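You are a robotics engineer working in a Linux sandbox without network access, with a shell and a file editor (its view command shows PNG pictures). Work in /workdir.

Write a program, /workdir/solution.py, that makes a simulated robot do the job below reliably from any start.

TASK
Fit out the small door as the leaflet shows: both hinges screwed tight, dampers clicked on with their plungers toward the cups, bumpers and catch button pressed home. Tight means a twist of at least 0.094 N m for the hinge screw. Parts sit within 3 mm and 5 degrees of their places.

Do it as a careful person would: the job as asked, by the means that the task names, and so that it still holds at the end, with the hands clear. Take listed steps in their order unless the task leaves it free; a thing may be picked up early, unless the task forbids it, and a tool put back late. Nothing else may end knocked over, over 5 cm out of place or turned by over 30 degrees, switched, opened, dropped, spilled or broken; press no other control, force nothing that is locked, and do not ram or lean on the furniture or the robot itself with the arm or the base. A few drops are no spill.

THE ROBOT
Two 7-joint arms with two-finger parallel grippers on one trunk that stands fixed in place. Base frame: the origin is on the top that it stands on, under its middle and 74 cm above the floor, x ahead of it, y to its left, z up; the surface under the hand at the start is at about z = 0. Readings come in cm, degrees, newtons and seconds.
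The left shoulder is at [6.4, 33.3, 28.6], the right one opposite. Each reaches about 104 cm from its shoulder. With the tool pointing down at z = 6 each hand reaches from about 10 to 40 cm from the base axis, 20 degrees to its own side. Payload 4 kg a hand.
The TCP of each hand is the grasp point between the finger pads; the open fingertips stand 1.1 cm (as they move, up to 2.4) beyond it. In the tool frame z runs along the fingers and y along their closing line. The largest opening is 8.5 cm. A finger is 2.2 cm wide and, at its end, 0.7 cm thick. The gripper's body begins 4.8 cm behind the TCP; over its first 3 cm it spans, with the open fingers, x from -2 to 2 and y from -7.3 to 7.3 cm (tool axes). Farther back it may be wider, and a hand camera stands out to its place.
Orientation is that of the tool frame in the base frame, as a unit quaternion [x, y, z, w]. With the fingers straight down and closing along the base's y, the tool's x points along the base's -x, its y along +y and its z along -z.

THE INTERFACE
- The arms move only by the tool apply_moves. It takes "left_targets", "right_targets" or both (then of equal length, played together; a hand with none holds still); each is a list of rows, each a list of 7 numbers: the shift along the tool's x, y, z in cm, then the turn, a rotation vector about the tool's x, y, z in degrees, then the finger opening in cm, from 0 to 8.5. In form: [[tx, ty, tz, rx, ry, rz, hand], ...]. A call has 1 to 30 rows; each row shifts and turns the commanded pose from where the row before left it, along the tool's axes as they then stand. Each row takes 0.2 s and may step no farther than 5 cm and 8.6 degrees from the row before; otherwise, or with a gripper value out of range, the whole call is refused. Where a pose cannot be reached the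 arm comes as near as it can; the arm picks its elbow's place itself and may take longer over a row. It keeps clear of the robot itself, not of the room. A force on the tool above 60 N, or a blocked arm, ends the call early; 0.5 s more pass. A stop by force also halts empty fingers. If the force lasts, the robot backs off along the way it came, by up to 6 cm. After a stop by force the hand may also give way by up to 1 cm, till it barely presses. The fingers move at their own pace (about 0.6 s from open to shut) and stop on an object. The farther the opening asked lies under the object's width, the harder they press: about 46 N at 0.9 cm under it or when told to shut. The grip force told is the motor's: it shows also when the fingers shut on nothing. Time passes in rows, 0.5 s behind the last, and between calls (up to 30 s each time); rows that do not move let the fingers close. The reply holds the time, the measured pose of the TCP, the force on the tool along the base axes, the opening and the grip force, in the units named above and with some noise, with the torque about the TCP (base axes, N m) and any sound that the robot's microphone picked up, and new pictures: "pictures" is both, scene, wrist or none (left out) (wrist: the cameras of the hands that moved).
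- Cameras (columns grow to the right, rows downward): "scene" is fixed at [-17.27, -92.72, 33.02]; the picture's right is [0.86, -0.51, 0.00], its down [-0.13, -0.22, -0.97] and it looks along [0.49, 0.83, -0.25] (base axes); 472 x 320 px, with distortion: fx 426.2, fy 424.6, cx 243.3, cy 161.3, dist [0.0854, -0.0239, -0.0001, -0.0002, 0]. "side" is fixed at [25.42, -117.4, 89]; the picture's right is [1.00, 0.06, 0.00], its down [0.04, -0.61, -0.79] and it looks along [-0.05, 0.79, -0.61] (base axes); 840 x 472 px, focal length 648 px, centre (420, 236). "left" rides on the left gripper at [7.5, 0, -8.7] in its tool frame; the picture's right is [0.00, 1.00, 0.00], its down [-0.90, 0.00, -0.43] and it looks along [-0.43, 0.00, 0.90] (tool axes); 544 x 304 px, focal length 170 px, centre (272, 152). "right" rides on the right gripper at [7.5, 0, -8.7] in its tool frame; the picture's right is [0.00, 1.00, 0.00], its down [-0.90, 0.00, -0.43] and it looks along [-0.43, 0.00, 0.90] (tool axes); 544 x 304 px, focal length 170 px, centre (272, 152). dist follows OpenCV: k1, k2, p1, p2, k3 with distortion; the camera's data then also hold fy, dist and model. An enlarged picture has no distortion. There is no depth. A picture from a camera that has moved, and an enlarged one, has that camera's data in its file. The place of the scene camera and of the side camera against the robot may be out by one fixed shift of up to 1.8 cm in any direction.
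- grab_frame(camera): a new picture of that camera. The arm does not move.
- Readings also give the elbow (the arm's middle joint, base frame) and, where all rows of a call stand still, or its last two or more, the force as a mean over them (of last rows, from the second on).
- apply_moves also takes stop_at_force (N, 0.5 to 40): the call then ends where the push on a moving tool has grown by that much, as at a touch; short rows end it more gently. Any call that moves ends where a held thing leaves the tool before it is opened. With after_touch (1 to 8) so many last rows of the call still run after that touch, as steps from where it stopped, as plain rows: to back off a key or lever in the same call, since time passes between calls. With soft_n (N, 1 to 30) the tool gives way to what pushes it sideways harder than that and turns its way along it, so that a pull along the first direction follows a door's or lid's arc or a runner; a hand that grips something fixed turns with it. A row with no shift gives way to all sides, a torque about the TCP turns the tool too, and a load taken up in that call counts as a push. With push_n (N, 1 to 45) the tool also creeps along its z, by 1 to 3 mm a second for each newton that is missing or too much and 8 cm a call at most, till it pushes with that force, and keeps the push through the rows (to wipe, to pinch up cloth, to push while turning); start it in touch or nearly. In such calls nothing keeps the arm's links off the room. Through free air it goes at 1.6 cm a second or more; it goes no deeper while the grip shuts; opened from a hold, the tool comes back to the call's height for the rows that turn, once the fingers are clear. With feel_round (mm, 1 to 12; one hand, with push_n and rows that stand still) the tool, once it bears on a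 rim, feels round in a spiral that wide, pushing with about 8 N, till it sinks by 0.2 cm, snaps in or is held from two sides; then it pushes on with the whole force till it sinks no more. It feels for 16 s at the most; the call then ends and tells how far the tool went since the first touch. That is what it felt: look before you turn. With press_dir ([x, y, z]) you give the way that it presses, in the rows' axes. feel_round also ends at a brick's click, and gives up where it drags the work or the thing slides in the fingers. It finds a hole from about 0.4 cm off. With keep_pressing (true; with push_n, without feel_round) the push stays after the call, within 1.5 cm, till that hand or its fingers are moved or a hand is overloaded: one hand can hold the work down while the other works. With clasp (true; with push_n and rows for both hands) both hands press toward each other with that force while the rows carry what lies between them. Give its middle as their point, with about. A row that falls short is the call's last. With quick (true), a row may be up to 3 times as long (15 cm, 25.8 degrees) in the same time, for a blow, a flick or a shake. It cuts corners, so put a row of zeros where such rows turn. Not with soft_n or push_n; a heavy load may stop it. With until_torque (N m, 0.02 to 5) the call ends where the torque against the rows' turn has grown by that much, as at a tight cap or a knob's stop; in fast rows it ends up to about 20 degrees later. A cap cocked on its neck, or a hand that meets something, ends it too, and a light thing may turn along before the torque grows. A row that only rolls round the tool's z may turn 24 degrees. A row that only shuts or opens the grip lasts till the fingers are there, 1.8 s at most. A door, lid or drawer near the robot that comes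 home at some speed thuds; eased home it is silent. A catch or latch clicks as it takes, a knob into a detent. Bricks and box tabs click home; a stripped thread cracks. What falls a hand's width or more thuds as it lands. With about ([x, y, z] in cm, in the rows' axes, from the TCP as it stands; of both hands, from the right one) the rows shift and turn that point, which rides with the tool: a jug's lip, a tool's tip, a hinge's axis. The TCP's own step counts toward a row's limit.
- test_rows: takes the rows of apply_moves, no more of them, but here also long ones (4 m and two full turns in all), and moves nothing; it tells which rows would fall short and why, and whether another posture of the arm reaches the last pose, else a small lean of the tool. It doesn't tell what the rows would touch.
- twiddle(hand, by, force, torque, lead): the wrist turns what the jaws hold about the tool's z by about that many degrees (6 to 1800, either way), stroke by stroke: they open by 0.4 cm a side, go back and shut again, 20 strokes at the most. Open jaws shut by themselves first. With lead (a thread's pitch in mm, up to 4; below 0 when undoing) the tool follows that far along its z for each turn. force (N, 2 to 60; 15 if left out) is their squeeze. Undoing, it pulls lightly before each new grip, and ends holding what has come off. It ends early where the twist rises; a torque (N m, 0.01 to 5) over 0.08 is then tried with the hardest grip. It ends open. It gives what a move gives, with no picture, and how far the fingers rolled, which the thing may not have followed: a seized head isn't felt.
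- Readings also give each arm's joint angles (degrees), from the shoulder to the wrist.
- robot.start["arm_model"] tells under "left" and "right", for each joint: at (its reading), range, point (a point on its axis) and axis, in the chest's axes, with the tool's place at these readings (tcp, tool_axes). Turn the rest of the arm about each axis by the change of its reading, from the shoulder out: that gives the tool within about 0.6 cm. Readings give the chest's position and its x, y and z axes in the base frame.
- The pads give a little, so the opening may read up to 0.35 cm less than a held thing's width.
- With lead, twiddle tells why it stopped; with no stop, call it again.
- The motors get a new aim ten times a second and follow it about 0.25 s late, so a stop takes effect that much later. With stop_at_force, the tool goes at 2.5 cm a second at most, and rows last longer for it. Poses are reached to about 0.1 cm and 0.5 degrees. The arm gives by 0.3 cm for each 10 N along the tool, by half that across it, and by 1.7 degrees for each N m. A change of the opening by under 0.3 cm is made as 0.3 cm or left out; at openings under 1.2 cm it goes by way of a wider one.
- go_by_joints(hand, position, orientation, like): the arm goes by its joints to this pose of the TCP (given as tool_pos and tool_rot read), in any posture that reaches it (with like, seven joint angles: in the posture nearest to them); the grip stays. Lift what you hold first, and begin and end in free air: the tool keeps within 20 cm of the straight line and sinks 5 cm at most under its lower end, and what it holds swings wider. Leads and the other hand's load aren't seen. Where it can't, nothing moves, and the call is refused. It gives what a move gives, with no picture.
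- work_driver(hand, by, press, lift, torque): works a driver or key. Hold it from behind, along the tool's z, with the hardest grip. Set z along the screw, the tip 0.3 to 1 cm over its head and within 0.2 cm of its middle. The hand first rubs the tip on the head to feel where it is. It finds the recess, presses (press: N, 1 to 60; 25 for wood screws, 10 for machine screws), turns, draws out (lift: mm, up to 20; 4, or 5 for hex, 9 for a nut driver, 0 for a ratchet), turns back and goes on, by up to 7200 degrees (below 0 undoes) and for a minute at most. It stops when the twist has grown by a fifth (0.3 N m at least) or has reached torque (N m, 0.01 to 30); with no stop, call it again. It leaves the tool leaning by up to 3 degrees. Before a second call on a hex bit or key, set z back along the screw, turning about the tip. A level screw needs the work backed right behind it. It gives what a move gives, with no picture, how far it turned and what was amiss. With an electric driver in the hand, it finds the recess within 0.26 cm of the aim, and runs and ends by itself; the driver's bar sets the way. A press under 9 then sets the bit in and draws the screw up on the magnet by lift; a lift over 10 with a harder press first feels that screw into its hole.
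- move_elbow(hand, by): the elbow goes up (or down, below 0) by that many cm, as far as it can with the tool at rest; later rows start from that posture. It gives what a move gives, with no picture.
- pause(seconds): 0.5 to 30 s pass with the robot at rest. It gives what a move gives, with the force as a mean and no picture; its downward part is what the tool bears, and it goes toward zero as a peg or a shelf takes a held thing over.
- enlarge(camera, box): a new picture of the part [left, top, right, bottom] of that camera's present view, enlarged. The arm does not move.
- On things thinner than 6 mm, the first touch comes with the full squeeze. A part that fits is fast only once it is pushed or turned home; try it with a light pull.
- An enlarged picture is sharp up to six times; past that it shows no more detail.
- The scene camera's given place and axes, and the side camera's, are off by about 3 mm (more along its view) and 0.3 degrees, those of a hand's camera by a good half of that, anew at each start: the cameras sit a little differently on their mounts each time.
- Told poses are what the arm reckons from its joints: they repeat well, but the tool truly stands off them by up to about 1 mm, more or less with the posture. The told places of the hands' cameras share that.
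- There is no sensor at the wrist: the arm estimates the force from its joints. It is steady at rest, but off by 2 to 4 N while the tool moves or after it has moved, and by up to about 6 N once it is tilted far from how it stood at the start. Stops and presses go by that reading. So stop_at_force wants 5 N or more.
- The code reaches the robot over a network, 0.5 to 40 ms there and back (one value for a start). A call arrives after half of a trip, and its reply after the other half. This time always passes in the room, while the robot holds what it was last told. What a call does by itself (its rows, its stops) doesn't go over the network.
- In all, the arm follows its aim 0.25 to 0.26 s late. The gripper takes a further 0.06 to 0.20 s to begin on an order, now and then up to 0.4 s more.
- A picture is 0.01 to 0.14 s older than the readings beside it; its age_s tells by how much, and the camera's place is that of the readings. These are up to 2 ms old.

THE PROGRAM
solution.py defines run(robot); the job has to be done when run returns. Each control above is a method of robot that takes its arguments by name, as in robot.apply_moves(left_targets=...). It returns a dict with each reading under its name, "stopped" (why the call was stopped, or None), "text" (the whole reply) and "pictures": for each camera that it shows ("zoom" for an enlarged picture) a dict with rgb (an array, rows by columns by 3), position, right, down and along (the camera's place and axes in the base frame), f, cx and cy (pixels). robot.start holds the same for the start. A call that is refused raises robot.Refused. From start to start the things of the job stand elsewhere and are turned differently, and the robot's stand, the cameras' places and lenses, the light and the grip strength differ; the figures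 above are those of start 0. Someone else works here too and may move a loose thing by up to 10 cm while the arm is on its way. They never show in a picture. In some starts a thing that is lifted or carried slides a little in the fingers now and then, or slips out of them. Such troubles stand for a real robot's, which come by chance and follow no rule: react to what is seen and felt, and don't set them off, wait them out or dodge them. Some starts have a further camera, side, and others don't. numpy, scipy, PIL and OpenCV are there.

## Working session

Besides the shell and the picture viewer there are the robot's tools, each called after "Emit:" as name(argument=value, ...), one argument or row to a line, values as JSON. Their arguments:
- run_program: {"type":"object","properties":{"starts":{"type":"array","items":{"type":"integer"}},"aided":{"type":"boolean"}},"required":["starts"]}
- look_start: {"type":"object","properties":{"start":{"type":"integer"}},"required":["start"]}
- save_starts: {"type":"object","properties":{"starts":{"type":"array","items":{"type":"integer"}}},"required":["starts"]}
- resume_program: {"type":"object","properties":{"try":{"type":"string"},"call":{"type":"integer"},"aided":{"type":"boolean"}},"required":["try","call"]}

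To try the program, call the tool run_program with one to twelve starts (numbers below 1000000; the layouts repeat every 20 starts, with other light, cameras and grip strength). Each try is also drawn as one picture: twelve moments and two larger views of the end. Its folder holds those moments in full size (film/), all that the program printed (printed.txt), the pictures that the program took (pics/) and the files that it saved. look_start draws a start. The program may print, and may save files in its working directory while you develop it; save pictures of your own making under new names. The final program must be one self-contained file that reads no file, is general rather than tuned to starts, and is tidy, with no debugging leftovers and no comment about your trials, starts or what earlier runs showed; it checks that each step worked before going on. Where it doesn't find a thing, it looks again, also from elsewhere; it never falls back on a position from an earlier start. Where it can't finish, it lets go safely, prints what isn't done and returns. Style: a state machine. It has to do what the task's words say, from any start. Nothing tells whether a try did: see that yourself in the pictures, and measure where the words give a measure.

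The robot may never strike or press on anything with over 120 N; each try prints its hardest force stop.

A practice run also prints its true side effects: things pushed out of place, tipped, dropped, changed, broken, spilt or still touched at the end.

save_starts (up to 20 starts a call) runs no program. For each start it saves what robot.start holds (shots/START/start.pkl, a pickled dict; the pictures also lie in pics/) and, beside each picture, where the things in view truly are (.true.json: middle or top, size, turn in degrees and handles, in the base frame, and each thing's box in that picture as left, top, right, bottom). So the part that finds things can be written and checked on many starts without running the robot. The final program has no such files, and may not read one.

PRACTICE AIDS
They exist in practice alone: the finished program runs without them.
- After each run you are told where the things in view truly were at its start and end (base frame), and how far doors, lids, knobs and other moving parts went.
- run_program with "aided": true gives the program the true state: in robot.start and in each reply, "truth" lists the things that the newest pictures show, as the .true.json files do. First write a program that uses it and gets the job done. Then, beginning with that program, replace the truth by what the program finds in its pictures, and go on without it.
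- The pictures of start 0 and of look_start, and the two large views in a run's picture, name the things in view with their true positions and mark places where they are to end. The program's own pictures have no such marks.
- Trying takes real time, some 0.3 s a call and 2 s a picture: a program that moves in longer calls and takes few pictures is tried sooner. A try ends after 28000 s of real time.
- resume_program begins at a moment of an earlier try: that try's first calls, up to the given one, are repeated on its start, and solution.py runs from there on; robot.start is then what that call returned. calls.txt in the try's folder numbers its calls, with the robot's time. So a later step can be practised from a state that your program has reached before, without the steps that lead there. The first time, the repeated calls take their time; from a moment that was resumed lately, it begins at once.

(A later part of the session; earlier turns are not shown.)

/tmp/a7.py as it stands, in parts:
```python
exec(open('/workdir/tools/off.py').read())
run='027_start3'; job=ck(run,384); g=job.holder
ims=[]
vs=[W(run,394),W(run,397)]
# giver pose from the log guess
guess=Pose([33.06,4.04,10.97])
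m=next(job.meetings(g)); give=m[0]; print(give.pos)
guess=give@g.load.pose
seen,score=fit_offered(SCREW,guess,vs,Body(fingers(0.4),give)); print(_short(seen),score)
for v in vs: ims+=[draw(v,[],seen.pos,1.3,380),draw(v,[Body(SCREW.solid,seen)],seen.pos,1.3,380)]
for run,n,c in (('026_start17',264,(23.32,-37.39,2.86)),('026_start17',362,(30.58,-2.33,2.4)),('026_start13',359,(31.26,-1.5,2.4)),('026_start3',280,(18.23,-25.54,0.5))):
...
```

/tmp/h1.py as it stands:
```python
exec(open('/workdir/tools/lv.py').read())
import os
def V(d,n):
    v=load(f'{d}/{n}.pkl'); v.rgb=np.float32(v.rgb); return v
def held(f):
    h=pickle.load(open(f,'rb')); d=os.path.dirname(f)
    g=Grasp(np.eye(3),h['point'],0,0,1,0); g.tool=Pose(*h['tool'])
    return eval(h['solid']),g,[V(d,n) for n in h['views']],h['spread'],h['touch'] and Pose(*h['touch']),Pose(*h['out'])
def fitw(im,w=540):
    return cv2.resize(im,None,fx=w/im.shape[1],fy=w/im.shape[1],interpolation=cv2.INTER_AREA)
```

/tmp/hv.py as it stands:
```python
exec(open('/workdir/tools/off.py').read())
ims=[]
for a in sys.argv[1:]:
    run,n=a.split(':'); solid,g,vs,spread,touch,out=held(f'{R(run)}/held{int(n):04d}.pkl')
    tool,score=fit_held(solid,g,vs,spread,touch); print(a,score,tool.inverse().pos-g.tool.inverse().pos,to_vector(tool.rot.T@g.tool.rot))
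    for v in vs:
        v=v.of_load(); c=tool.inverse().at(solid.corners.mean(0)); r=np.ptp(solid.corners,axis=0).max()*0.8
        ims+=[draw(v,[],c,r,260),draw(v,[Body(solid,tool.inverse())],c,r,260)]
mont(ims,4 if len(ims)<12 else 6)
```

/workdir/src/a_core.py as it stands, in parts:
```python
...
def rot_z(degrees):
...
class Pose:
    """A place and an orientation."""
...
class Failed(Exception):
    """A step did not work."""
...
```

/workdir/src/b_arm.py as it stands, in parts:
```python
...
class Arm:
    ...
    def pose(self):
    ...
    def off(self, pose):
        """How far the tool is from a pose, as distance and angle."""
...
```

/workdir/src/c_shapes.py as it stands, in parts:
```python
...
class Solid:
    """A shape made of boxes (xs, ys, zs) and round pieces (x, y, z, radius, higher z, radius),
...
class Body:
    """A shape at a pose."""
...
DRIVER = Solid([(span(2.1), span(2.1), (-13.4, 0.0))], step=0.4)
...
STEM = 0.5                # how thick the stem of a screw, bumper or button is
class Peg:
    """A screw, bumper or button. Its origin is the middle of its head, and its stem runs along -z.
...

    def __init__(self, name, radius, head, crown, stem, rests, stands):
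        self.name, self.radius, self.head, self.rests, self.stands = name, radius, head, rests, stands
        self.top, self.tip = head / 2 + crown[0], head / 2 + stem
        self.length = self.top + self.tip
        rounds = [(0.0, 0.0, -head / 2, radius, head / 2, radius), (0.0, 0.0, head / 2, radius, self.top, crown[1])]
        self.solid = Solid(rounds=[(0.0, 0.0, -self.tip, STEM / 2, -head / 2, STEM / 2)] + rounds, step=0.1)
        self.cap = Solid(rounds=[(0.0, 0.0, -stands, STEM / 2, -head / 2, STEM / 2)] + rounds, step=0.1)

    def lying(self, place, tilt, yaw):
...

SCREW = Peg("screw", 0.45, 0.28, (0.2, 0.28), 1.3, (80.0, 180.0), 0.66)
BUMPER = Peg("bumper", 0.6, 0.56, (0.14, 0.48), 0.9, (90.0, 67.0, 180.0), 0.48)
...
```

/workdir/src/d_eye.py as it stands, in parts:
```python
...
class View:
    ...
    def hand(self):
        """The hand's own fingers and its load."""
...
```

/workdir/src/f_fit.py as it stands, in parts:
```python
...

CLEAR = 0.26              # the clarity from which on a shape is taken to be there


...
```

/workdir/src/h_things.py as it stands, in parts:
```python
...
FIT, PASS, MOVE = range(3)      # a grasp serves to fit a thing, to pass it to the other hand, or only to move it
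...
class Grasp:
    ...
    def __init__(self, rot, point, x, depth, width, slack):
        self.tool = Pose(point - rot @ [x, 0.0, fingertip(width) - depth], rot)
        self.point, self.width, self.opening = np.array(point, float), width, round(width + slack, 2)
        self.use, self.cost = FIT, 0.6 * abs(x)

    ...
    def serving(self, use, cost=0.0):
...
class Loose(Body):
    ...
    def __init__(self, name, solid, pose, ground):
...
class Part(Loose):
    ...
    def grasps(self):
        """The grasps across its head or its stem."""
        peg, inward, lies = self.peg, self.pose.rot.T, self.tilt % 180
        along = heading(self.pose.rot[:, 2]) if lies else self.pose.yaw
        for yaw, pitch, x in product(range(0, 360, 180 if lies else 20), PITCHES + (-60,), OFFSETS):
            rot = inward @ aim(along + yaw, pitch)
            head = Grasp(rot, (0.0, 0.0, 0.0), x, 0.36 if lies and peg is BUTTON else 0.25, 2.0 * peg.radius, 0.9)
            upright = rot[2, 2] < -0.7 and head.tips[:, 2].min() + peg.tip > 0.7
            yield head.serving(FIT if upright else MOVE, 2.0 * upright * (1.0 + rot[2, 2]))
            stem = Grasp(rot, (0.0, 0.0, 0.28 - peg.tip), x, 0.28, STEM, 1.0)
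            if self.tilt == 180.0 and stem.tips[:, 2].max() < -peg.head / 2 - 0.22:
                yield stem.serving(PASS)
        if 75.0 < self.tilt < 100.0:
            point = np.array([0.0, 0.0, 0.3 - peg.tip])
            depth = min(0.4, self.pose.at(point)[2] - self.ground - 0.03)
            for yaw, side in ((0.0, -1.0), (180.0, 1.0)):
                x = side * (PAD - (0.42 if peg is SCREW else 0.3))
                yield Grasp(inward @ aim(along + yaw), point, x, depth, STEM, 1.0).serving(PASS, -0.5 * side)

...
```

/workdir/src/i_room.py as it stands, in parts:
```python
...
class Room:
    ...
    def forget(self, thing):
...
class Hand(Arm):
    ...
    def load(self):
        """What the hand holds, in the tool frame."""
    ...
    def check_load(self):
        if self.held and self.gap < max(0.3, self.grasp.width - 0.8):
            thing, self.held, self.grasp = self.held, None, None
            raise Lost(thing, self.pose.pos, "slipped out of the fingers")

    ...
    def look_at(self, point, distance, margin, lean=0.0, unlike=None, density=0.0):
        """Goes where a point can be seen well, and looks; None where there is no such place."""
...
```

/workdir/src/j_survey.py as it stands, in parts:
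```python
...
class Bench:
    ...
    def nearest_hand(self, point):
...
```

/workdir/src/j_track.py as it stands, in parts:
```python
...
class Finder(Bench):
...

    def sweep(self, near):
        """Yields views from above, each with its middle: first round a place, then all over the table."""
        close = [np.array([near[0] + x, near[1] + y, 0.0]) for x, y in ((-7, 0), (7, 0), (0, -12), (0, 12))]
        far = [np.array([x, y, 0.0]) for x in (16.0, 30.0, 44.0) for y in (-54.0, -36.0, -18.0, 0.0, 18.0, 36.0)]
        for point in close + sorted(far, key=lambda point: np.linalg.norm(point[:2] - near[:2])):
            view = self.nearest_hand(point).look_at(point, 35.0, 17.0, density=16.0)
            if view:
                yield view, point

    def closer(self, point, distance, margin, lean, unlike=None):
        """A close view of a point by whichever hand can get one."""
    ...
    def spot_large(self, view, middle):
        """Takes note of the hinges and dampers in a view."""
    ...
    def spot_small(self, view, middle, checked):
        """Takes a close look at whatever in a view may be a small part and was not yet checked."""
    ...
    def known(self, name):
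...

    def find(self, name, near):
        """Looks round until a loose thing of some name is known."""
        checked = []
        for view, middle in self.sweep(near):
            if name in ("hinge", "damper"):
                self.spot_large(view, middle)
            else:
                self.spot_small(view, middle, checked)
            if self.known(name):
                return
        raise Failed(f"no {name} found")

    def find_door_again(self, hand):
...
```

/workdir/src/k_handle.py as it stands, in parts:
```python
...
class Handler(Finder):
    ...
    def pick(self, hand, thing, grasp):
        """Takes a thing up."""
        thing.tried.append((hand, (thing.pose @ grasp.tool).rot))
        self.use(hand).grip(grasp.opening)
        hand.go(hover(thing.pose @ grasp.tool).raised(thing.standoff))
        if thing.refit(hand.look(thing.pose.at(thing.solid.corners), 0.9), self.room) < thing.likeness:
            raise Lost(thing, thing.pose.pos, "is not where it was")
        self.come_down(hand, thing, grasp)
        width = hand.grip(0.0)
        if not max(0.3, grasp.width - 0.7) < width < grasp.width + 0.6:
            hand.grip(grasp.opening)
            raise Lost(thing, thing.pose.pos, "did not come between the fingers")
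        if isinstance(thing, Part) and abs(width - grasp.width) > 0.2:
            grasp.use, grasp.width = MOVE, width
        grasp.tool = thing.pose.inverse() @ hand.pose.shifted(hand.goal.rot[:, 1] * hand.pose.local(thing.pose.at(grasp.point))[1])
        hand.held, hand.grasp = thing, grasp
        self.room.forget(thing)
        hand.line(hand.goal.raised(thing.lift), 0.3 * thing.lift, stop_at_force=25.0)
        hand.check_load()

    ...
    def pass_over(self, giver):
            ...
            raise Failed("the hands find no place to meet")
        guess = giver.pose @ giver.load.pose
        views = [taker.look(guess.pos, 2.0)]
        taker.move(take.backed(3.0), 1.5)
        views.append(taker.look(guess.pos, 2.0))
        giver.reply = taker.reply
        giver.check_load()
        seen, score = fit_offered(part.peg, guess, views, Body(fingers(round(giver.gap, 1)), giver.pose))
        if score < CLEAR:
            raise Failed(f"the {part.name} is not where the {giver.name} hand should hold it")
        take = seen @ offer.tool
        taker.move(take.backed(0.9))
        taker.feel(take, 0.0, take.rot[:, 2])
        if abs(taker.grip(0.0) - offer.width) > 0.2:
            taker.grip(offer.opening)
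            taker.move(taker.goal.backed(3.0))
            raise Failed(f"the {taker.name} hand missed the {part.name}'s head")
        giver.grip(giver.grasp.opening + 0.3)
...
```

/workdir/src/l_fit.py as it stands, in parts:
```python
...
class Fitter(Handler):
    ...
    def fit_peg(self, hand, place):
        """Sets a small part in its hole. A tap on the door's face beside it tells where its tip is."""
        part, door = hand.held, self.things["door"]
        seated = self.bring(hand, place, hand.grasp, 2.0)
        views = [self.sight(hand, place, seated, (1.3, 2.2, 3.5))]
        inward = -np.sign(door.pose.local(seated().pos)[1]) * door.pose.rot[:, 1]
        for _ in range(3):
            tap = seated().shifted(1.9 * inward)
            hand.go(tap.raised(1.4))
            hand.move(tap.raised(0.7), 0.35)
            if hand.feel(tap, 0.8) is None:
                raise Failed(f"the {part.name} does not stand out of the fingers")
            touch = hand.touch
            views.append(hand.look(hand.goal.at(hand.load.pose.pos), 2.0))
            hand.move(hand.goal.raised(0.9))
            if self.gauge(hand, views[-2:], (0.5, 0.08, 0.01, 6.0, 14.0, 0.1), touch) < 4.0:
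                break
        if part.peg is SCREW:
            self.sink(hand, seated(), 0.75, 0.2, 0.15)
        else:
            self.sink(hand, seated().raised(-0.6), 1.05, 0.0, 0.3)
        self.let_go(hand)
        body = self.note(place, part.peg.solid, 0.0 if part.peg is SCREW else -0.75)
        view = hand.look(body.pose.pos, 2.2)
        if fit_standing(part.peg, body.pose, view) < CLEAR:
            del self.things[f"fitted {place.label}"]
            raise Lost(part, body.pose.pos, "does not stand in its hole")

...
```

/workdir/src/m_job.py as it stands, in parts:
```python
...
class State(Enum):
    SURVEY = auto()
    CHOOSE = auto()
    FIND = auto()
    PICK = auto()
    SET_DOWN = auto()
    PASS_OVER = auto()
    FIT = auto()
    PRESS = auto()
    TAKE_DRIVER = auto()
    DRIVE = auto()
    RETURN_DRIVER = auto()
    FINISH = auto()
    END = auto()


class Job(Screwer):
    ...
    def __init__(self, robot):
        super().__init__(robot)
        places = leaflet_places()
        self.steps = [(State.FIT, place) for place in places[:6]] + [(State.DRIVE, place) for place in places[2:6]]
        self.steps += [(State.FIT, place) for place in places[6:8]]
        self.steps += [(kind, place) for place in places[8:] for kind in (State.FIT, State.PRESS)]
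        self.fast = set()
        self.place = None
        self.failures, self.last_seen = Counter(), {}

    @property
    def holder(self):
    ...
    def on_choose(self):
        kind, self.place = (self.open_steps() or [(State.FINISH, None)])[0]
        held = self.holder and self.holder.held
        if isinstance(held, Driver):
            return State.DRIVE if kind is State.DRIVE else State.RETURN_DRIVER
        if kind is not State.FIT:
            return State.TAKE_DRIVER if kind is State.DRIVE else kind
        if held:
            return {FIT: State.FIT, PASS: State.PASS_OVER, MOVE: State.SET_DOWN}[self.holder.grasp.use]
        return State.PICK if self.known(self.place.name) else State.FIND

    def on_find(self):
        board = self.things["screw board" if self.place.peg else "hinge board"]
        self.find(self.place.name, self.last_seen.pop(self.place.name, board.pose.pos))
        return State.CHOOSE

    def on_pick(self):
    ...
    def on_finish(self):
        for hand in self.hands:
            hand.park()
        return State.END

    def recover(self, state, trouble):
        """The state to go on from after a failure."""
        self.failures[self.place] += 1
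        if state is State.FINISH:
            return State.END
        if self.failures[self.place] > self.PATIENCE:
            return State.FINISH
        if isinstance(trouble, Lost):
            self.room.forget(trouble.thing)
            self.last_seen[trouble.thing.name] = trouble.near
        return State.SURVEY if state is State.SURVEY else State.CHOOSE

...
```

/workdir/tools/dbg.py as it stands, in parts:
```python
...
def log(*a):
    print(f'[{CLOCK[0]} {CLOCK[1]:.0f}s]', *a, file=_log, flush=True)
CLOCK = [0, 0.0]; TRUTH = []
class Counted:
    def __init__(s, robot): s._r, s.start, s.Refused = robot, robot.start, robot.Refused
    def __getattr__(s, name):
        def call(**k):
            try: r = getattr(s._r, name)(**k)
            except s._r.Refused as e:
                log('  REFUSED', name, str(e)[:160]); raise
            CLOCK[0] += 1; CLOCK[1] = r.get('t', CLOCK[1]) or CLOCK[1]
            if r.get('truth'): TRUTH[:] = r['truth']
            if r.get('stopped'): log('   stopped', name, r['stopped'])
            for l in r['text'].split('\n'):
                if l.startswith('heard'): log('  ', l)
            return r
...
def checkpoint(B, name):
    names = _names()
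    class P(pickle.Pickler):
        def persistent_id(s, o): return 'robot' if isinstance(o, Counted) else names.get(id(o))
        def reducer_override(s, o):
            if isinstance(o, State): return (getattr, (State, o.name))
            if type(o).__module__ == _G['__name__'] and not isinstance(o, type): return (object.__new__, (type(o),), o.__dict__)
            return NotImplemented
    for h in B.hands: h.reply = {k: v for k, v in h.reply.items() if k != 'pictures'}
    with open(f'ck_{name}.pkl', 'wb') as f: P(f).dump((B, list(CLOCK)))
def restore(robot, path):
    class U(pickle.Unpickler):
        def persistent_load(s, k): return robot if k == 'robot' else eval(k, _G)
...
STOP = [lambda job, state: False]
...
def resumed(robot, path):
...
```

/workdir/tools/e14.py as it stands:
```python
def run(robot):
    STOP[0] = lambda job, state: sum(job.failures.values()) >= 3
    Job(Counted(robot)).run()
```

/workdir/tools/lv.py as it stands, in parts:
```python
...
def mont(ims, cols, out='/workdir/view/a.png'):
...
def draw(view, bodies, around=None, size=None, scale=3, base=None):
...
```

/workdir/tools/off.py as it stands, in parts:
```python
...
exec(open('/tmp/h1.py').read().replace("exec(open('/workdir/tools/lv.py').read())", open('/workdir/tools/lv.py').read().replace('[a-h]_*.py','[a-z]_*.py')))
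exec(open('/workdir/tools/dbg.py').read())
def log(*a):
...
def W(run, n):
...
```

```bash
cd /workdir && python3 - <<'E'
def sub(p,a,b):
    s=open(p).read(); assert a in s,(p,a); open(p,'w').write(s.replace(a,b))
p='src/c_shapes.py'
sub(p,'''    def __init__(self, name, radius, head, crown, stem, rests, stands):''','''    def __init__(self, name, radius, head, crown, stem, rests, stands, recesses=()):''')
sub(p,'''        self.solid = Solid(rounds=[(0.0, 0.0, -self.tip, STEM / 2, -head / 2, STEM / 2)] + rounds, step=0.1)
        self.cap = Solid(rounds=[(0.0, 0.0, -stands, STEM / 2, -head / 2, STEM / 2)] + rounds, step=0.1)
''','''        circles = [(0.0, 0.0, self.top, recess) for recess in recesses]
        self.solid, self.cap = (Solid((), [(0.0, 0.0, -low, STEM / 2, -head / 2, STEM / 2)] + rounds, circles, 0.1)
                                for low in (self.tip, stands))
''')
sub(p,'''Peg("screw", 0.45, 0.28, (0.2, 0.28), 1.3, (80.0, 180.0), 0.66)''','''Peg("screw", 0.45, 0.3, (0.12, 0.37), 1.3, (80.0, 180.0), 0.67, [0.28])''')
sub('src/h_things.py','''            yield head.serving(FIT if upright else MOVE, 2.0 * upright * (1.0 + rot[2, 2]))''','''            stem_hidden = 0.07 * max(0.0, -pitch)
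            yield head.serving(FIT, 2.0 * (1.0 + rot[2, 2]) + stem_hidden) if upright else head.serving(MOVE)''')
sub('src/i_room.py','max(0.3, self.grasp.width - 0.8)','max(0.2, self.grasp.width - 0.8)')
sub('src/k_handle.py','max(0.3, grasp.width - 0.7)','max(0.2, grasp.width - 0.7)')
E
python3 /tmp/hv.py 027_start17:321 027_start17:340 027_start17:359 027_start13:317 027_start13:338 027_start13:358; python3 /tmp/a7.py
```

```text
027_start17:321 0.1761547327041626 [ 0.07 -0.04  0.02] [-1.73  0.16 -0.  ]
027_start17:340 0.16332191228866577 [ 0.08 -0.04  0.01] [-1.3   0.06 -0.03]
027_start17:359 0.1621512770652771 [ 0.07 -0.04  0.02] [-1.23 -0.06 -0.02]
027_start13:317 0.17589181661605835 [-0.05  0.01 -0.02] [ 0.33 -0.8   0.01]
027_start13:338 0.18519383668899536 [-0.06  0.01 -0.01] [ 0.29 -0.89  0.  ]
027_start13:358 0.12254852056503296 [-0.06  0.03 -0.01] [-2.73 -1.33  0.03]
[32.87  1.63 12.07]
[33.09  4.15 10.97]y-68.1t63.5 0.2737025022506714
```

```bash
cd /workdir && python3 - <<'E'
def sub(p,a,b):
    s=open(p).read(); assert a in s,(p,a); open(p,'w').write(s.replace(a,b))
sub('src/f_fit.py','''CLEAR = 0.26              # the clarity from which on a shape is taken to be there
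''','''CLEAR, FAINT = 0.26, 0.09      # the clarity from which on a large and a small shape are taken to be there
''')
p='src/l_fit.py'
sub(p,'''        if score < CLEAR:
            raise Failed(f"the {hand.held.name} does not sit''','''        if score < (FAINT if isinstance(hand.held, Part) else CLEAR):
            raise Failed(f"the {hand.held.name} does not sit''')
sub(p,'(0.5, 0.08, 0.01, 6.0, 14.0, 0.1)','(0.5, 0.08, 0.01, 3.0, 14.0, 0.1)')
sub(p,'body.pose, view) < CLEAR','body.pose, view) < FAINT')
sub('src/k_handle.py','if score < CLEAR:','if score < FAINT:')
p='src/m_job.py'
sub(p,'''        self.failures, self.last_seen = Counter(), {}
''','''        self.failures, self.missing = Counter(), []
''')
sub(p,'''    FIND = auto()
''','''    FIND = auto()
    SEEK = auto()
''')
sub(p,'''        if kind is not State.FIT:
            return State.TAKE_DRIVER if kind is State.DRIVE else kind
        if held:
            return {FIT: State.FIT, PASS: State.PASS_OVER, MOVE: State.SET_DOWN}[self.holder.grasp.use]
''','''        if held:
            return {FIT: State.FIT, PASS: State.PASS_OVER, MOVE: State.SET_DOWN}[self.holder.grasp.use]
        if self.missing:
            return State.SEEK
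        if kind is not State.FIT:
            return State.TAKE_DRIVER if kind is State.DRIVE else kind
''')
sub(p,'''        self.find(self.place.name, self.last_seen.pop(self.place.name, board.pose.pos))
        return State.CHOOSE
''','''        self.find(self.place.name, board.pose.pos)
        return State.CHOOSE

    def on_seek(self):
        self.seek(*self.missing.pop())
        return State.CHOOSE
''')
sub(p,'''        if isinstance(trouble, Lost):
            self.room.forget(trouble.thing)
            self.last_seen[trouble.thing.name] = trouble.near
''','''        for hand in self.hands:
            try:
                hand.check_load()
            except Lost as loss:
                trouble = loss
        if isinstance(trouble, Lost):
            self.room.forget(trouble.thing)
            self.missing.append((trouble.thing.name, trouble.near))
        elif self.holder:
            self.holder.grasp.failures += 1
            if self.holder.grasp.failures > 1:
                self.holder.grasp.use = MOVE
''')
sub('src/h_things.py','self.use, self.cost = FIT, 0.6 * abs(x)','self.use, self.cost, self.failures = FIT, 0.6 * abs(x), 0')
p='src/j_track.py'
sub(p,'''    def sweep(self, near):
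        """Yields views from above, each with its middle: first round a place, then all over the table."""
        close = [np.array([near[0] + x, near[1] + y, 0.0]) for x, y in ((-7, 0), (7, 0), (0, -12), (0, 12))]
        far = [np.array([x, y, 0.0]) for x in (16.0, 30.0, 44.0) for y in (-54.0, -36.0, -18.0, 0.0, 18.0, 36.0)]
        for point in close + sorted(far, key=lambda point: np.linalg.norm(point[:2] - near[:2])):
            view = self.nearest_hand(point).look_at(point, 35.0, 17.0, density=16.0)
            if view:
                yield view, point

''','')
sub(p,'''    def find(self, name, near):
        """Looks round until a loose thing of some name is known."""
        checked = []
        for view, middle in self.sweep(near):
            if name in ("hinge", "damper"):
                self.spot_large(view, middle)
            else:
                self.spot_small(view, middle, checked)
            if self.known(name):
                return
        raise Failed(f"no {name} found")
''','''    def sweep(self, name, places):
        """Looks at one place after another until one more loose thing of some name is known."""
        count, checked = len(self.known(name)), []
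        for place in places:
            view = self.nearest_hand(place).look_at(place, 35.0, 17.0, density=16.0)
            if view and name in ("hinge", "damper"):
                self.spot_large(view, place)
            elif view:
                self.spot_small(view, place, checked)
            if len(self.known(name)) > count:
                return True
        return False

    def seek(self, name, near):
        """Looks round a place for a loose thing of some name; tells whether it found one."""
        return self.sweep(name, [np.array([near[0] + x, near[1] + y, 0.0]) for x, y in ((-7, 0), (7, 0), (0, -12), (0, 12))])

    def find(self, name, near):
        """Looks for a loose thing of some name, first round a place and then all over the table."""
        places = [np.array([x, y, 0.0]) for x in (16.0, 30.0, 44.0) for y in (-54.0, -36.0, -18.0, 0.0, 18.0, 36.0)]
        places.sort(key=lambda place: np.linalg.norm(place[:2] - near[:2]))
        if not (self.seek(name, near) or self.sweep(name, places)):
            raise Failed(f"no {name} found")
''')
E
tools/mk tools/e14.py; cat > tools/rs <<'F'
#!/bin/sh
# rs [stop expression] : builds a solution that goes on from the checkpoint that matches the resumed moment
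cd /workdir
cat > /tmp/rs.py <<G
def run(robot):
    import glob
    t = robot.start['t']; key = robot.start['left_tool_pos'], robot.start['right_tool_pos']
    best = None
    for f in glob.glob('/workdir/runs/*/ck.txt'):
        for l in open(f):
            n, *v = l.split(); e = np.abs(np.array(v, float) - np.r_[t, key[0], key[1]]) @ np.r_[0.05, np.ones(6)]
            if best is None or (round(e, 2), f) < best[:2]: best = (round(e, 2), f, n)
    print('resumed', best[0], best[1][14:-7], best[2])
    job = resumed(robot, best[1][:-6] + f'ck_{best[2]}.pkl'); job.failures.clear()
    STOP[0] = lambda job, state: ${1:-sum(job.failures.values()) >= 3}
    job.run(State.CHOOSE)
G
tools/mk /tmp/rs.py
F
python3 - <<'E'
p='/workdir/tools/dbg.py'; s=open(p).read()
s=s.replace("""    with open(f'ck_{name}.pkl', 'wb') as f: P(f).dump((B, list(CLOCK)))
""","""    with open(f'ck_{name}.pkl', 'wb') as f: P(f).dump((B, list(CLOCK)))
    with open('ck.txt', 'a') as f: print(name, CLOCK[1], *LAST[0]['left_tool_pos'], *LAST[0]['right_tool_pos'], file=f)
""").replace("CLOCK = [0, 0.0]; TRUTH = []","CLOCK = [0, 0.0]; TRUTH = []; LAST = [None]").replace("s._r, s.start, s.Refused = robot, robot.start, robot.Refused","s._r, s.start, s.Refused = robot, robot.start, robot.Refused; LAST[0] = robot.start").replace("            if r.get('truth')","            if 'left_tool_pos' in r: LAST[0] = r\n            if r.get('truth')")
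open(p,'w').write(s)
E
tools/mk tools/e14.py
```

```text
(no output)
```

Emit:
run_program(
  starts=[17,3],
)

```text
start 17: the program ran to its end; ended at 781 s after 662 calls; force stops 0; side effects: none; picture: runs/028_start17/film.png
truly, at the start (base frame, cm): small door middle [31.3, -9.5, 1.0], turned -93.0 degrees; soft-close hinge middle [36.6, 25.3, 2.4], turned -101.0 degrees; soft-close hinge middle [35.0, 17.0, 2.4], turned -101.0 degrees; clip-on damper middle [26.7, 27.1, 3.7], turned -101.0 degrees; clip-on damper middle [25.2, 18.9, 3.7], turned -101.0 degrees; hinge screw middle [16.7, -34.5, 0.3], turned -96.0 degrees; hinge screw middle [23.3, -37.3, 2.3], turned -91.0 degrees; hinge screw middle [23.2, -41.3, 2.3], turned -91.0 degrees; hinge screw middle [23.7, -51.5, 0.3], turned -149.0 degrees; push-in bumper middle [27.2, -29.9, 0.6], turned 97.0 degrees; push-in bumper middle [28.5, -39.3, 2.3], turned -91.0 degrees; catch button middle [28.5, -44.3, 2.3], turned -91.0 degrees; electric cross screwdriver middle [42.7, -35.7, 15.9], turned -86.0 degrees; cross screwdriver middle [43.4, -44.2, 10.1], turned -86.0 degrees; way bar (green end pushed in: it drives in; red: o middle [42.2, -35.7, 10.8], slid to 0.5 (shut -0.5, open 0.5); electric cross screwdriver shaft middle [42.8, -35.6, 5.5], turned to 0.0 degrees (shut 0.0, open 360.0)
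truly, at the end (base frame, cm): small door middle [31.1, -9.4, 1.0], turned -94.0 degrees; soft-close hinge middle [18.9, -17.1, 2.1], turned -94.0 degrees; soft-close hinge middle [20.0, -0.2, 2.1], turned -93.0 degrees; clip-on damper middle [26.7, 27.1, 3.7], turned -101.0 degrees; clip-on damper middle [25.2, 18.9, 3.7], turned -101.0 degrees; hinge screw middle [22.3, -19.8, 2.8], turned 177.0 degrees; hinge screw middle [23.4, -2.8, 2.8], turned -176.0 degrees; hinge screw middle [23.7, 2.0, 2.8], turned -43.0 degrees; hinge screw middle [22.6, -15.0, 2.7], turned -49.0 degrees; push-in bumper middle [27.2, -29.9, 0.6], turned 97.0 degrees; push-in bumper middle [28.6, -39.3, 2.3], turned -91.0 degrees; catch button middle [28.5, -44.3, 2.3], turned -91.0 degrees; electric cross screwdriver middle [42.7, -35.7, 15.9], turned -86.0 degrees; way bar (green end pushed in: it drives in; red: o middle [42.2, -35.7, 10.8], slid to 0.5 (shut -0.5, open 0.5); cross screwdriver middle [43.4, -44.2, 10.1], turned -86.0 degrees; electric cross screwdriver shaft middle [42.8, -35.6, 5.5], turned to 0.0 degrees (shut 0.0, open 360.0)
truly, parts that move: way bar (green end pushed in: it drives in; red: o slides from -5 (shut) to 5 (open) mm: 5 at the start, 5 to 5 on the way, 5 at the end; electric cross screwdriver shaft turns from 0 (shut) to 360 (open) degrees: 0 at the start, 0 to 0 on the way, 0 at the end
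pick: the fingers can't get down to the screw
pick: the fingers can't get down to the screw
take driver: the screwdriver is not where it was
Not done: screw 1, screw 2, screw 3, screw 4, damper 1, damper 2, bumper 1, bumper 2, catch button 1

start 3: the program ran to its end; ended at 1370 s after 1006 calls; force stops 0; side effects: fit tools power is still touched; picture: runs/028_start3/film.png
truly, at the start (base frame, cm): small door middle [27.3, -0.6, 1.0], turned -92.0 degrees; soft-close hinge middle [36.4, 31.8, 2.4], turned -106.0 degrees; soft-close hinge middle [34.2, 23.7, 2.4], turned -106.0 degrees; clip-on damper middle [26.8, 34.5, 3.7], turned -106.0 degrees; clip-on damper middle [24.5, 26.4, 3.7], turned -106.0 degrees; hinge screw middle [15.6, -22.5, 0.3], turned -125.0 degrees; hinge screw middle [17.7, -26.0, 0.3], turned -85.0 degrees; hinge screw middle [17.3, -34.0, 0.3], turned 83.0 degrees; hinge screw middle [20.5, -37.1, 0.3], turned 65.0 degrees; push-in bumper middle [32.9, -23.5, 0.6], turned -103.0 degrees; push-in bumper middle [28.8, -27.5, 2.3], turned -90.0 degrees; catch button middle [28.8, -32.5, 2.3], turned -90.0 degrees; electric cross screwdriver middle [42.9, -26.6, 15.9], turned -80.0 degrees; way bar (green end pushed in: it drives in; red: o middle [42.4, -26.6, 10.8], slid to 0.5 (shut -0.5, open 0.5); cross screwdriver middle [44.4, -35.0, 10.1], turned -80.0 degrees; electric cross screwdriver shaft middle [42.9, -26.5, 5.5], turned to 0.0 degrees (shut 0.0, open 360.0)
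truly, at the end (base frame, cm): small door middle [27.2, -0.3, 1.0], turned -92.0 degrees; soft-close hinge middle [15.3, -8.4, 2.1], turned -92.0 degrees; soft-close hinge middle [15.9, 8.6, 2.1], turned -91.0 degrees; clip-on damper middle [26.8, 34.5, 3.7], turned -106.0 degrees; clip-on damper middle [24.5, 26.4, 3.7], turned -106.0 degrees; hinge screw middle [19.6, 10.9, 2.8], turned -13.0 degrees; hinge screw middle [18.9, -6.1, 2.8], turned -18.0 degrees; hinge screw middle [19.4, 6.1, 2.8], turned 25.0 degrees; hinge screw middle [18.7, -10.9, 2.8], turned 2.0 degrees; push-in bumper middle [32.9, -23.5, 0.6], turned -103.0 degrees; push-in bumper middle [29.0, -27.3, 2.3], turned -90.0 degrees; catch button middle [29.0, -32.3, 2.3], turned -90.0 degrees; electric cross screwdriver middle [20.9, 10.9, 20.7], turned -87.0 degrees; way bar (green end pushed in: it drives in; red: o middle [20.3, 10.9, 15.7], slid to 0.5 (shut -0.5, open 0.5); electric cross screwdriver shaft middle [20.7, 10.9, 10.3], turned to -14432.8 degrees (shut 0.0, open 360.0); hinge board middle [31.8, 28.7, 1.7], turned -106.0 degrees
truly, parts that move: way bar (green end pushed in: it drives in; red: o slides from -5 (shut) to 5 (open) mm: 5 at the start, 5 to 5 on the way, 5 at the end; electric cross screwdriver shaft turns from 0 (shut) to 360 (open) degrees: 0 at the start, -14432.8 to 0 on the way, -14432.8 at the end
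drive: screw 1 is not tight
drive: screw 1 is not tight
drive: screw 1 is not tight
Not done: screw 1, screw 2, screw 3, screw 4, damper 1, damper 2, bumper 1, bumper 2, catch button 1
```

```bash
cd /workdir && cat > tools/lg <<'F'
#!/bin/sh
# lg RUN FROM TO : log lines between two call numbers
awk -v a=${2:-0} -v b=${3:-99999} '{n=substr($1,2)+0; if (n>=a && n<=b) print}' /workdir/runs/$1/log.txt | grep -v " way \|REFUSED\|find_hinges\|find_dampers" | sed 's/ (\. [. ]*)//; s/  */ /g; s/ cpu [0-9]*//' | cut -c1-${W:-170}
F
chmod +x tools/lg; tools/lg 028_start17 290 | grep -v "identify\|lifted" | head -90; tools/lg 028_start3 880
```

```text
[293 413s] = refit (screw0@[ 23.25 -41.37 2.87]y0.0t0.0 v0293 .) -> 0.92
[299 418s] feel right [ 24.06 -41.6 4.91] -> None | (4,1,-2;2) (-6,-5,-3;2) (-0,2,-0;2) (-3,4,4;2)
[301 420s] grip right 0.87 [-0.7 -1.6 2.2]
[302 421s] STATE FIT screw 1
[308 426s] = fit_seated_hinge (v0308 [23.48 -0.44 2.15]y176.1t0.0) -> ([23.63 -0.44 2.15]y175.0t0.0 0.33)
[318 433s] feel right [26.39 2.3 5.43] -> 0.02 | (5,-5,4;-1) (-1,-2,4;-1) (-1,3,7;2) (-1,3,22;4) (-1,3,-2;-0)
[321 435s] = held (v0308 v0320) shift [-0.08 -0.02 0.03] turn [-1.05 -0.44 0.02] score 0.15
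[329 442s] feel right [24.59 2.39 5.45] -> 0.21 | (1,3,-2;-1) (3,2,5;0) (1,2,14;2) (2,2,27;5) (1,2,-1;0)
[338 448s] feel right [24.7 2.43 5.45] -> 0.19 | (2,-4,-6;-0) (-6,1,1;-0) (-1,-2,14;2) (-2,-1,25;4) (-2,-1,-2;-0)
[347 455s] feel right [24.61 2.51 5.45] -> 0.20 | (-2,0,-3;0) (-1,1,3;2) (1,5,13;4) (1,5,26;6) (1,5,-2;2)
[356 462s] feel right [24.5 2.47 5.45] -> None | (0,4,5;-0) (-5,-3,4;-1) (-4,-2,-4;-1) (-1,-2,-1;0) (-1,-2,12;2)
[360 465s] = fit_standing (. [23.84 1.95 3.35]y175.0t0.0 v0360) -> 0.33
[360 465s] STATE PICK screw 2
[360 465s] > pick (left screw0@[ 23.29 -37.41 2.87]y-0.0t0.0 Fw0.9c0.0) lean [-10. 2. 0.] yaw -100 spare [2.]
[367 479s] = refit (screw0@[ 23.29 -37.41 2.87]y-0.0t0.0 v0367 .) -> 0.88
[371 484s] feel left [ 23.34 -36.92 4.99] -> 0.68 | (21,-7,31;0) (28,-4,35;-0)
[371 484s] TROUBLE the fingers can't get down to the screw
[371 484s] STATE PICK screw 2
[371 484s] > pick (left screw0@[ 23.28 -37.29 2.87]y0.0t0.0 Fw0.9c0.0) lean [-6. 8. 0.] yaw -140 spare [2.]
[376 489s] = refit (screw0@[ 23.28 -37.29 2.87]y0.0t0.0 v0376 .) -> 0.95
[380 493s] feel left [ 23.57 -37.03 4.99] -> 0.65 | (19,-9,28;-0) (17,-8,32;-1)
[380 493s] TROUBLE the fingers can't get down to the screw
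[380 493s] STATE PICK screw 2
[380 493s] > pick (right screw0@[ 23.28 -37.27 2.87]y0.0t0.0 Fw0.9c0.1) lean [-13. 15. 0.] yaw -140 spare [2.]
[387 507s] = refit (screw0@[ 23.28 -37.27 2.87]y0.0t0.0 v0387 .) -> 0.86
[396 515s] feel right [ 23.87 -36.88 4.89] -> -0.06 | (6,3,-2;-0) (1,1,-2;0) (2,1,11;3) (2,1,24;6) (3,2,-2;1)
[398 516s] grip right 0.87 [-0.4 -1.9 1.6]
[399 518s] STATE FIT screw 2
[404 523s] = fit_seated_hinge (v0404 [23.63 -0.44 2.15]y175.0t0.0) -> ([23.72 -0.55 2.15]y174.9t0.0 0.45)
[414 530s] feel right [25.94 -3.57 5.34] -> 0.05 | (-2,1,6;-0) (1,1,-1;-0) (3,1,10;0) (3,1,25;4) (1,-1,-2;-1)
[417 532s] = held (v0404 v0416) shift [ 0. -0.03 0.05] turn [0.58 0.45 0. ] score 0.27
[425 538s] feel right [24.06 -3.49 5.38] -> 0.19 | (-5,-6,-2;-1) (2,1,6;-0) (4,2,11;3) (4,2,25;8) (4,2,-1;-0)
[434 545s] feel right [24.17 -3.46 5.38] -> 0.19 | (2,3,-4;-2) (3,2,1;-1) (4,1,11;2) (4,1,25;7) (4,1,-1;-1)
[443 552s] feel right [24.08 -3.38 5.38] -> 0.19 | (-0,1,-5;-1) (1,3,2;-1) (2,2,11;4) (2,2,25;7) (1,1,-1;-1)
[453 559s] feel right [23.97 -3.41 5.38] -> -0.07 | (2,1,-1;-2) (2,0,-7;-2) (1,2,-0;-2) (1,1,13;4) (2,1,-2;-1)
[457 562s] = fit_standing (. [23.51 -2.94 3.35]y174.9t0.0 v0457) -> 0.34
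[457 562s] STATE PICK screw 3
[457 562s] > pick (right screw80@[ 23.7 -50.92 0.5 ]y-94.4t80.0 Pw0.5c-0.1) lean [ 0. 0. -0.] yaw -94 spare [2.]
[462 571s] = refit (screw80@[ 23.7 -50.92 0.5 ]y-94.4t80.0 v0462 .) -> 0.92
[470 578s] feel right [ 23.64 -52.62 2.42] -> -0.00 | (1,-6,-1;1) (1,-4,-2;1) (2,-3,3;1) (2,-3,16;7) (2,-2,-2;2)
[472 579s] grip right 0.39 [-0.4 -1.5 1.1]
[473 581s] STATE PASS_OVER screw 3
[483 596s] = fit_offered (. [33.01 -8. 11.02]y-66.1t65.2 (v0480 v0483) .) -> ([32.96 -7.96 10.96]y-66.4t64.8 0.25)
[490 602s] feel left [33.95 -6.25 11.88] -> None | (1,4,4;-2) (1,2,-2;-1) (1,3,6;-2) (2,4,4;-2) (5,6,2;-0)
[491 603s] grip left 0.93 [-0.1 -1.4 1.3]
[495 611s] STATE FIT screw 3
[500 617s] = fit_seated_hinge (v0500 [ 22.81 -17.54 2.15]y177.3t0.0) -> ([ 22.72 -17.38 2.15]y176.0t0.0 0.16)
[503 619s] = fit_seated_hinge (v0503 [ 22.81 -17.54 2.15]y177.3t0.0) -> ([ 22.73 -17.45 2.15]y174.2t0.0 0.26)
[508 622s] = fit_door (v0508 [31.44 -9.54 1.9 ]y-93.2t0.0) -> [31.2 -9.41 1.9 ]y-93.3t0.0
[512 625s] = fit_seated_hinge (v0512 [ 22.57 -17.39 2.15]y177.2t0.0) -> ([ 22.57 -17.41 2.15]y174.7t0.0 0.39)
[522 632s] feel left [ 24.69 -15.13 5.53] -> 0.13 | (2,3,0;-0) (-3,-6,3;1) (1,-4,18;4) (3,-4,33;5) (5,-4,-2;0)
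[525 634s] = held (v0512 v0524) shift [0. 0.01 0.12] turn [-2.84 0.08 -0. ] score 0.22
[534 641s] feel left [ 22.89 -15.07 5.65] -> -0.01 | (2,-2,2;-0) (-1,4,-8;-2) (-2,4,6;3) (-1,4,19;4) (-2,3,-2;0)
[538 644s] = fit_standing (. [ 22.79 -15.02 3.35]y174.7t0.0 v0538) -> 0.28
[538 644s] STATE PICK screw 4
[538 644s] > pick (left screw80@[ 16.22 -34.12 0.5 ]y-38.8t80.0 Mw0.9c2.3) lean [ 3. 10. -0.] yaw 165 spare [1.18]
[543 650s] = refit (screw80@[ 16.22 -34.12 0.5 ]y-38.8t80.0 v0543 .) -> 0.93
[552 658s] feel left [ 16.26 -34.06 2.61] -> -0.07 | (-1,2,-3;-0) (2,2,-3;-0) (2,-0,10;2) (2,-1,23;5) (2,-0,-1;1)
[554 660s] grip left 0.96 [-1. -1.4 0.1]
[555 661s] STATE SET_DOWN screw 4
[565 670s] feel left [30.65 -2.39 4.46] -> -0.01 | (-1,-3,2;-1) (-2,-0,3;-0) (-2,-1,10;3) (-2,-1,23;5) (-2,-1,-2;1)
[575 677s] STATE PICK screw 4
[575 677s] > pick (right screw80@[30.63 -2.45 2.4 ]y-28.6t80.0 Pw0.5c-0.1) lean [-0. -0. 0.] yaw -29 spare [2.]
[584 696s] = refit (screw80@[30.63 -2.45 2.4 ]y-28.6t80.0 v0584 .) -> 0.69
[593 704s] feel right [32.15 -3.4 4.32] -> -0.00 | (3,3,2;-1) (-0,1,5;-1) (2,2,17;2) (2,4,30;7) (2,3,-1;0)
[595 706s] grip right 0.39 [ 0.1 -0.3 -1. ]
[596 707s] STATE PASS_OVER screw 4
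[606 720s] = fit_offered (. [32.99 -8.01 11.03]y-50.4t49.7 (v0603 v0606) .) -> ([32.98 -8.07 10.98]y-47.0t50.5 0.29)
[613 727s] feel left [33.66 -6.53 12.37] -> None | (-0,-4,-4;-2) (-8,-1,6;-2) (5,2,-8;-1) (-3,-5,-0;-1) (-6,-1,0;-1)
[614 728s] grip left 0.93 [-0.1 -1.9 -0.4]
[618 738s] STATE FIT screw 4
[624 745s] = fit_seated_hinge (v0624 [ 22.57 -17.41 2.15]y174.7t0.0) -> ([ 22.73 -17.48 2.15]y175.6t0.0 0.19)
[628 747s] = fit_seated_hinge (v0628 [ 22.57 -17.41 2.15]y174.7t0.0) -> ([ 22.53 -17.36 2.15]y176.6t0.0 0.42)
[638 754s] feel left [ 24.29 -19.87 5.53] -> 0.00 | (6,4,-2;-1) (-1,-6,7;-1) (-1,-3,5;1) (0,-0,20;4) (-1,2,-2;-0)
[641 756s] = held (v0628 v0640) shift [-0. -0.01 -0. ] turn [-0.39 0.15 0.01] score 0.18
[649 763s] feel left [ 22.37 -19.77 5.53] -> None | (-5,-2,-3;0) (-1,-2,-0;1) (-2,-1,-2;0) (-2,3,-1;0) (-2,3,12;5)
[653 767s] = fit_standing (. [ 22.39 -19.76 3.35]y176.6t0.0 v0653) -> 0.27
[653 767s] STATE TAKE_DRIVER screw 1
[653 767s] > pick (right screwdriver@[ 41.8 -36.8 22.6]y-176.4t0.0 Fw4.2c0.0) lean [ 0. -0. 0.] yaw -176 spare [0.75]
[661 781s] = refit (screwdriver@[ 41.8 -36.8 22.6]y-176.4t0.0 v0661 .) -> 0.34
[661 781s] TROUBLE the screwdriver is not where it was
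[884 1050s] feel right [ 20.73 -11.03 5.53] -> -0.07 | (1,-3,-1;1) (2,-5,3;1) (3,-4,13;6) (3,-4,28;8) (3,-5,-2;1)
[887 1052s] = held (v0873 v0886) shift [ 0.21 0.02 -0.07] turn [-0.05 0.2 -0.03] score 0.26
[895 1058s] feel right [ 18.78 -10.78 5.46] -> 0.21 | (3,5,4;1) (-1,-8,8;-0) (3,5,14;2) (3,5,27;7) (3,4,-1;1)
[904 1065s] feel right [ 18.9 -10.74 5.46] -> 0.22 | (0,-0,2;1) (0,5,1;5) (0,4,15;4) (1,4,28;11) (0,3,-1;-0)
[912 1071s] feel right [ 18.81 -10.66 5.46] -> 0.20 | (0,2,-2;-0) (2,4,-0;0) (0,-4,-1;4) (0,-4,13;8) (-1,-6,-1;2)
[922 1079s] feel right [ 18.69 -10.7 5.46] -> -0.05 | (-0,-1,-5;0) (-2,1,-12;0) (-2,1,1;4) (-2,1,15;8) (-2,1,-3;4)
[926 1082s] = fit_standing (. [ 18.83 -10.97 3.35]y-179.5t0.0 v0926) -> 0.26
[926 1082s] STATE TAKE_DRIVER screw 1
[926 1082s] > pick (right screwdriver@[ 42.4 -26.8 22.6]y-170.1t0.0 Fw4.2c0.0) lean [ 0. -0. 0.] yaw -170 spare [0.75]
[934 1096s] = refit (screwdriver@[ 42.4 -26.8 22.6]y-170.1t0.0 v0934 .) -> 0.72
[941 1103s] feel right [ 42.28 -26.69 20.3 ] -> None | (0,-3,4;1) (0,8,4;0) (1,-3,4;0) (1,-3,4;1)
[943 1106s] grip right 4.36 [1.3 0.4 1. ]
[944 1110s] lifted gap 4.36
[944 1110s] STATE DRIVE screw 1
[951 1116s] = fit_seated_hinge (v0951 [19.39 8.38 2.15]y179.9t0.0) -> ([19.48 8.58 2.15]y178.4t0.0 0.34)
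[959 1121s] feel right [19.56 10.98 23.97] -> None | (1,-1,-1;-4) (-7,2,-2;-2) (1,-1,-0;-2) (1,-0,0;-3)
[960 1200s] stopped work_driver it turns freely and follows no thread
[963 1204s] TROUBLE screw 1 is not tight
[963 1204s] STATE DRIVE screw 1
[970 1207s] = fit_seated_hinge (v0970 [19.48 8.58 2.15]y178.4t0.0) -> ([19.48 8.58 2.15]y178.1t0.0 0.37)
[978 1212s] feel right [19.57 10.98 23.97] -> None | (2,0,-4;-2) (6,1,0;-1) (3,3,0;-1) (5,2,-2;-2)
[979 1283s] stopped work_driver the bit has found no recess
[982 1286s] TROUBLE screw 1 is not tight
[982 1286s] STATE DRIVE screw 1
[989 1289s] = fit_seated_hinge (v0989 [19.48 8.58 2.15]y178.1t0.0) -> ([19.49 8.59 2.15]y178.5t0.0 0.37)
[997 1294s] feel right [19.56 10.99 23.97] -> None | (1,-3,-5;-3) (-1,-1,-4;-4) (-1,-0,-4;-2) (-0,-3,-1;-2)
[998 1366s] stopped work_driver the bit has found no recess
[1001 1370s] TROUBLE screw 1 is not tight
```

```bash
cd /workdir && cat > /tmp/a9.py <<'E'
exec(open('/workdir/tools/off.py').read())
ims=[]
for run,n,c,y in (('028_start3',934,(42.28,-26.69,22.6),-170.1),('028_start17',661,(41.8,-36.8,22.6),-176.4)):
    v=W(run,n); ims.append(fitw(draw(v,[Body(DRIVER,Pose(c,rot_z(y)))],scale=1),520))
for n in (951,954):
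    try: v=W('028_start3',n)
    except Exception: continue
    ims.append(fitw(draw(v,[Body(v.load.solid,v.tool@v.load.pose)],scale=1),520))
mont(ims,2)
E
python3 /tmp/a9.py; ls runs/028_start3/v09[3-6]*.png; grep -n "def find_driver" -A14 src/g_find.py; grep -n "def fit_seated_hinge" -B22 -A14 src/g_find.py
```

```text
runs/028_start3/v0934.png
runs/028_start3/v0951.png
runs/028_start3/v0955.png
68:def find_driver(view, solid, top, colour, centre, reach):
69-    """A screwdriver that stands upright, known by its colour."""
70-    place = np.r_[centre[:2], top]
71-    evidence = colour(view, view.scale(place))
72-    score, pose = search(view, evidence, solid, all_round(place, 6, 90), reach, 0.2, 0.6)[0]
73-    return pose if score > 0.4 * np.ptp(solid.corners[:, 0]) ** 2 else None
74-
75-
76-def find_block(views, driver, hand_driver):
77-    """The block that the two screwdrivers stand in."""
78-    place = np.r_[(driver.pos + hand_driver.pos)[:2] / 2, BLOCK_TOP]
79-    guess = Pose(place, rot_z(heading(driver.pos - hand_driver.pos) + 90.0))
80-    known = [Body(DRIVER, driver), Body(HAND_DRIVER, hand_driver)]
81-    sights = [Sight(view, beech(view, view.scale(place)), known, 0.5) for view in views]
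82-    return fit(BLOCK, slide(guess), (0.6, 0.8, 7.0), sights)[0]
75-
76-def find_block(views, driver, hand_driver):
77-    """The block that the two screwdrivers stand in."""
78-    place = np.r_[(driver.pos + hand_driver.pos)[:2] / 2, BLOCK_TOP]
79-    guess = Pose(place, rot_z(heading(driver.pos - hand_driver.pos) + 90.0))
80-    known = [Body(DRIVER, driver), Body(HAND_DRIVER, hand_driver)]
81-    sights = [Sight(view, beech(view, view.scale(place)), known, 0.5) for view in views]
82-    return fit(BLOCK, slide(guess), (0.6, 0.8, 7.0), sights)[0]
83-
84-
85-def fit_hinge(views, guess, known, spread=(0.4, 0.4, 0.5, 4.0, 5.0, 4.0)):
86-    """A hinge's pose on a board or on the table, where it may lie askew."""
87-    pivot = guess.at([3.0, 0.0, 0.5])
88-
89-    def place(x):
90-        rot = rot_z(x[3]) @ guess.rot @ rot_y(x[4]) @ rot_x(x[5])
91-        return Pose(pivot + x[:3] - rot @ [3.0, 0.0, 0.5], rot)
92-
93-    sights = [Sight(view, colourless(view, view.scale(pivot)), known) for view in views]
94-    return fit(HINGE, place, spread, sights, 0.01)
95-
96-
97:def fit_seated_hinge(view, seat, known):
98-    """The seat of a hinge in the door. Until it is screwed down, its arm sags a little."""
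99-    def place(x):
100-        return slide(seat)(x) @ Pose((0.9, 0.0, 0.0), rot_y(1.5 + x[3])) @ Pose((-0.9, 0.0, 0.0))
101-
102-    sights = [Sight(view, None, [*known, Body(DOOR, seat.raised(-FLANGE - 0.03))])]
103-    pose, _ = fit(HINGE, place, (0.6, 0.6, 4.0, 2.0), sights)
104-    return Pose(np.r_[pose.pos[:2], seat.pos[2]], rot_z(pose.yaw)), clarity(HINGE, pose, sights)
105-
106-
107-def fit_door(view, guess, known):
108-    """The door's pose from its outline, or None."""
109-    evidence = colourless(view, view.scale(guess.pos))
110-    poses = [guess.nudged(turned=(0.0, 0.0, yaw)) for yaw in range(-40, 41, 2)]
111-    score, pose = search(view, evidence, DOOR, poses, 32.0, 0.3, 1.5, known)[0]
```

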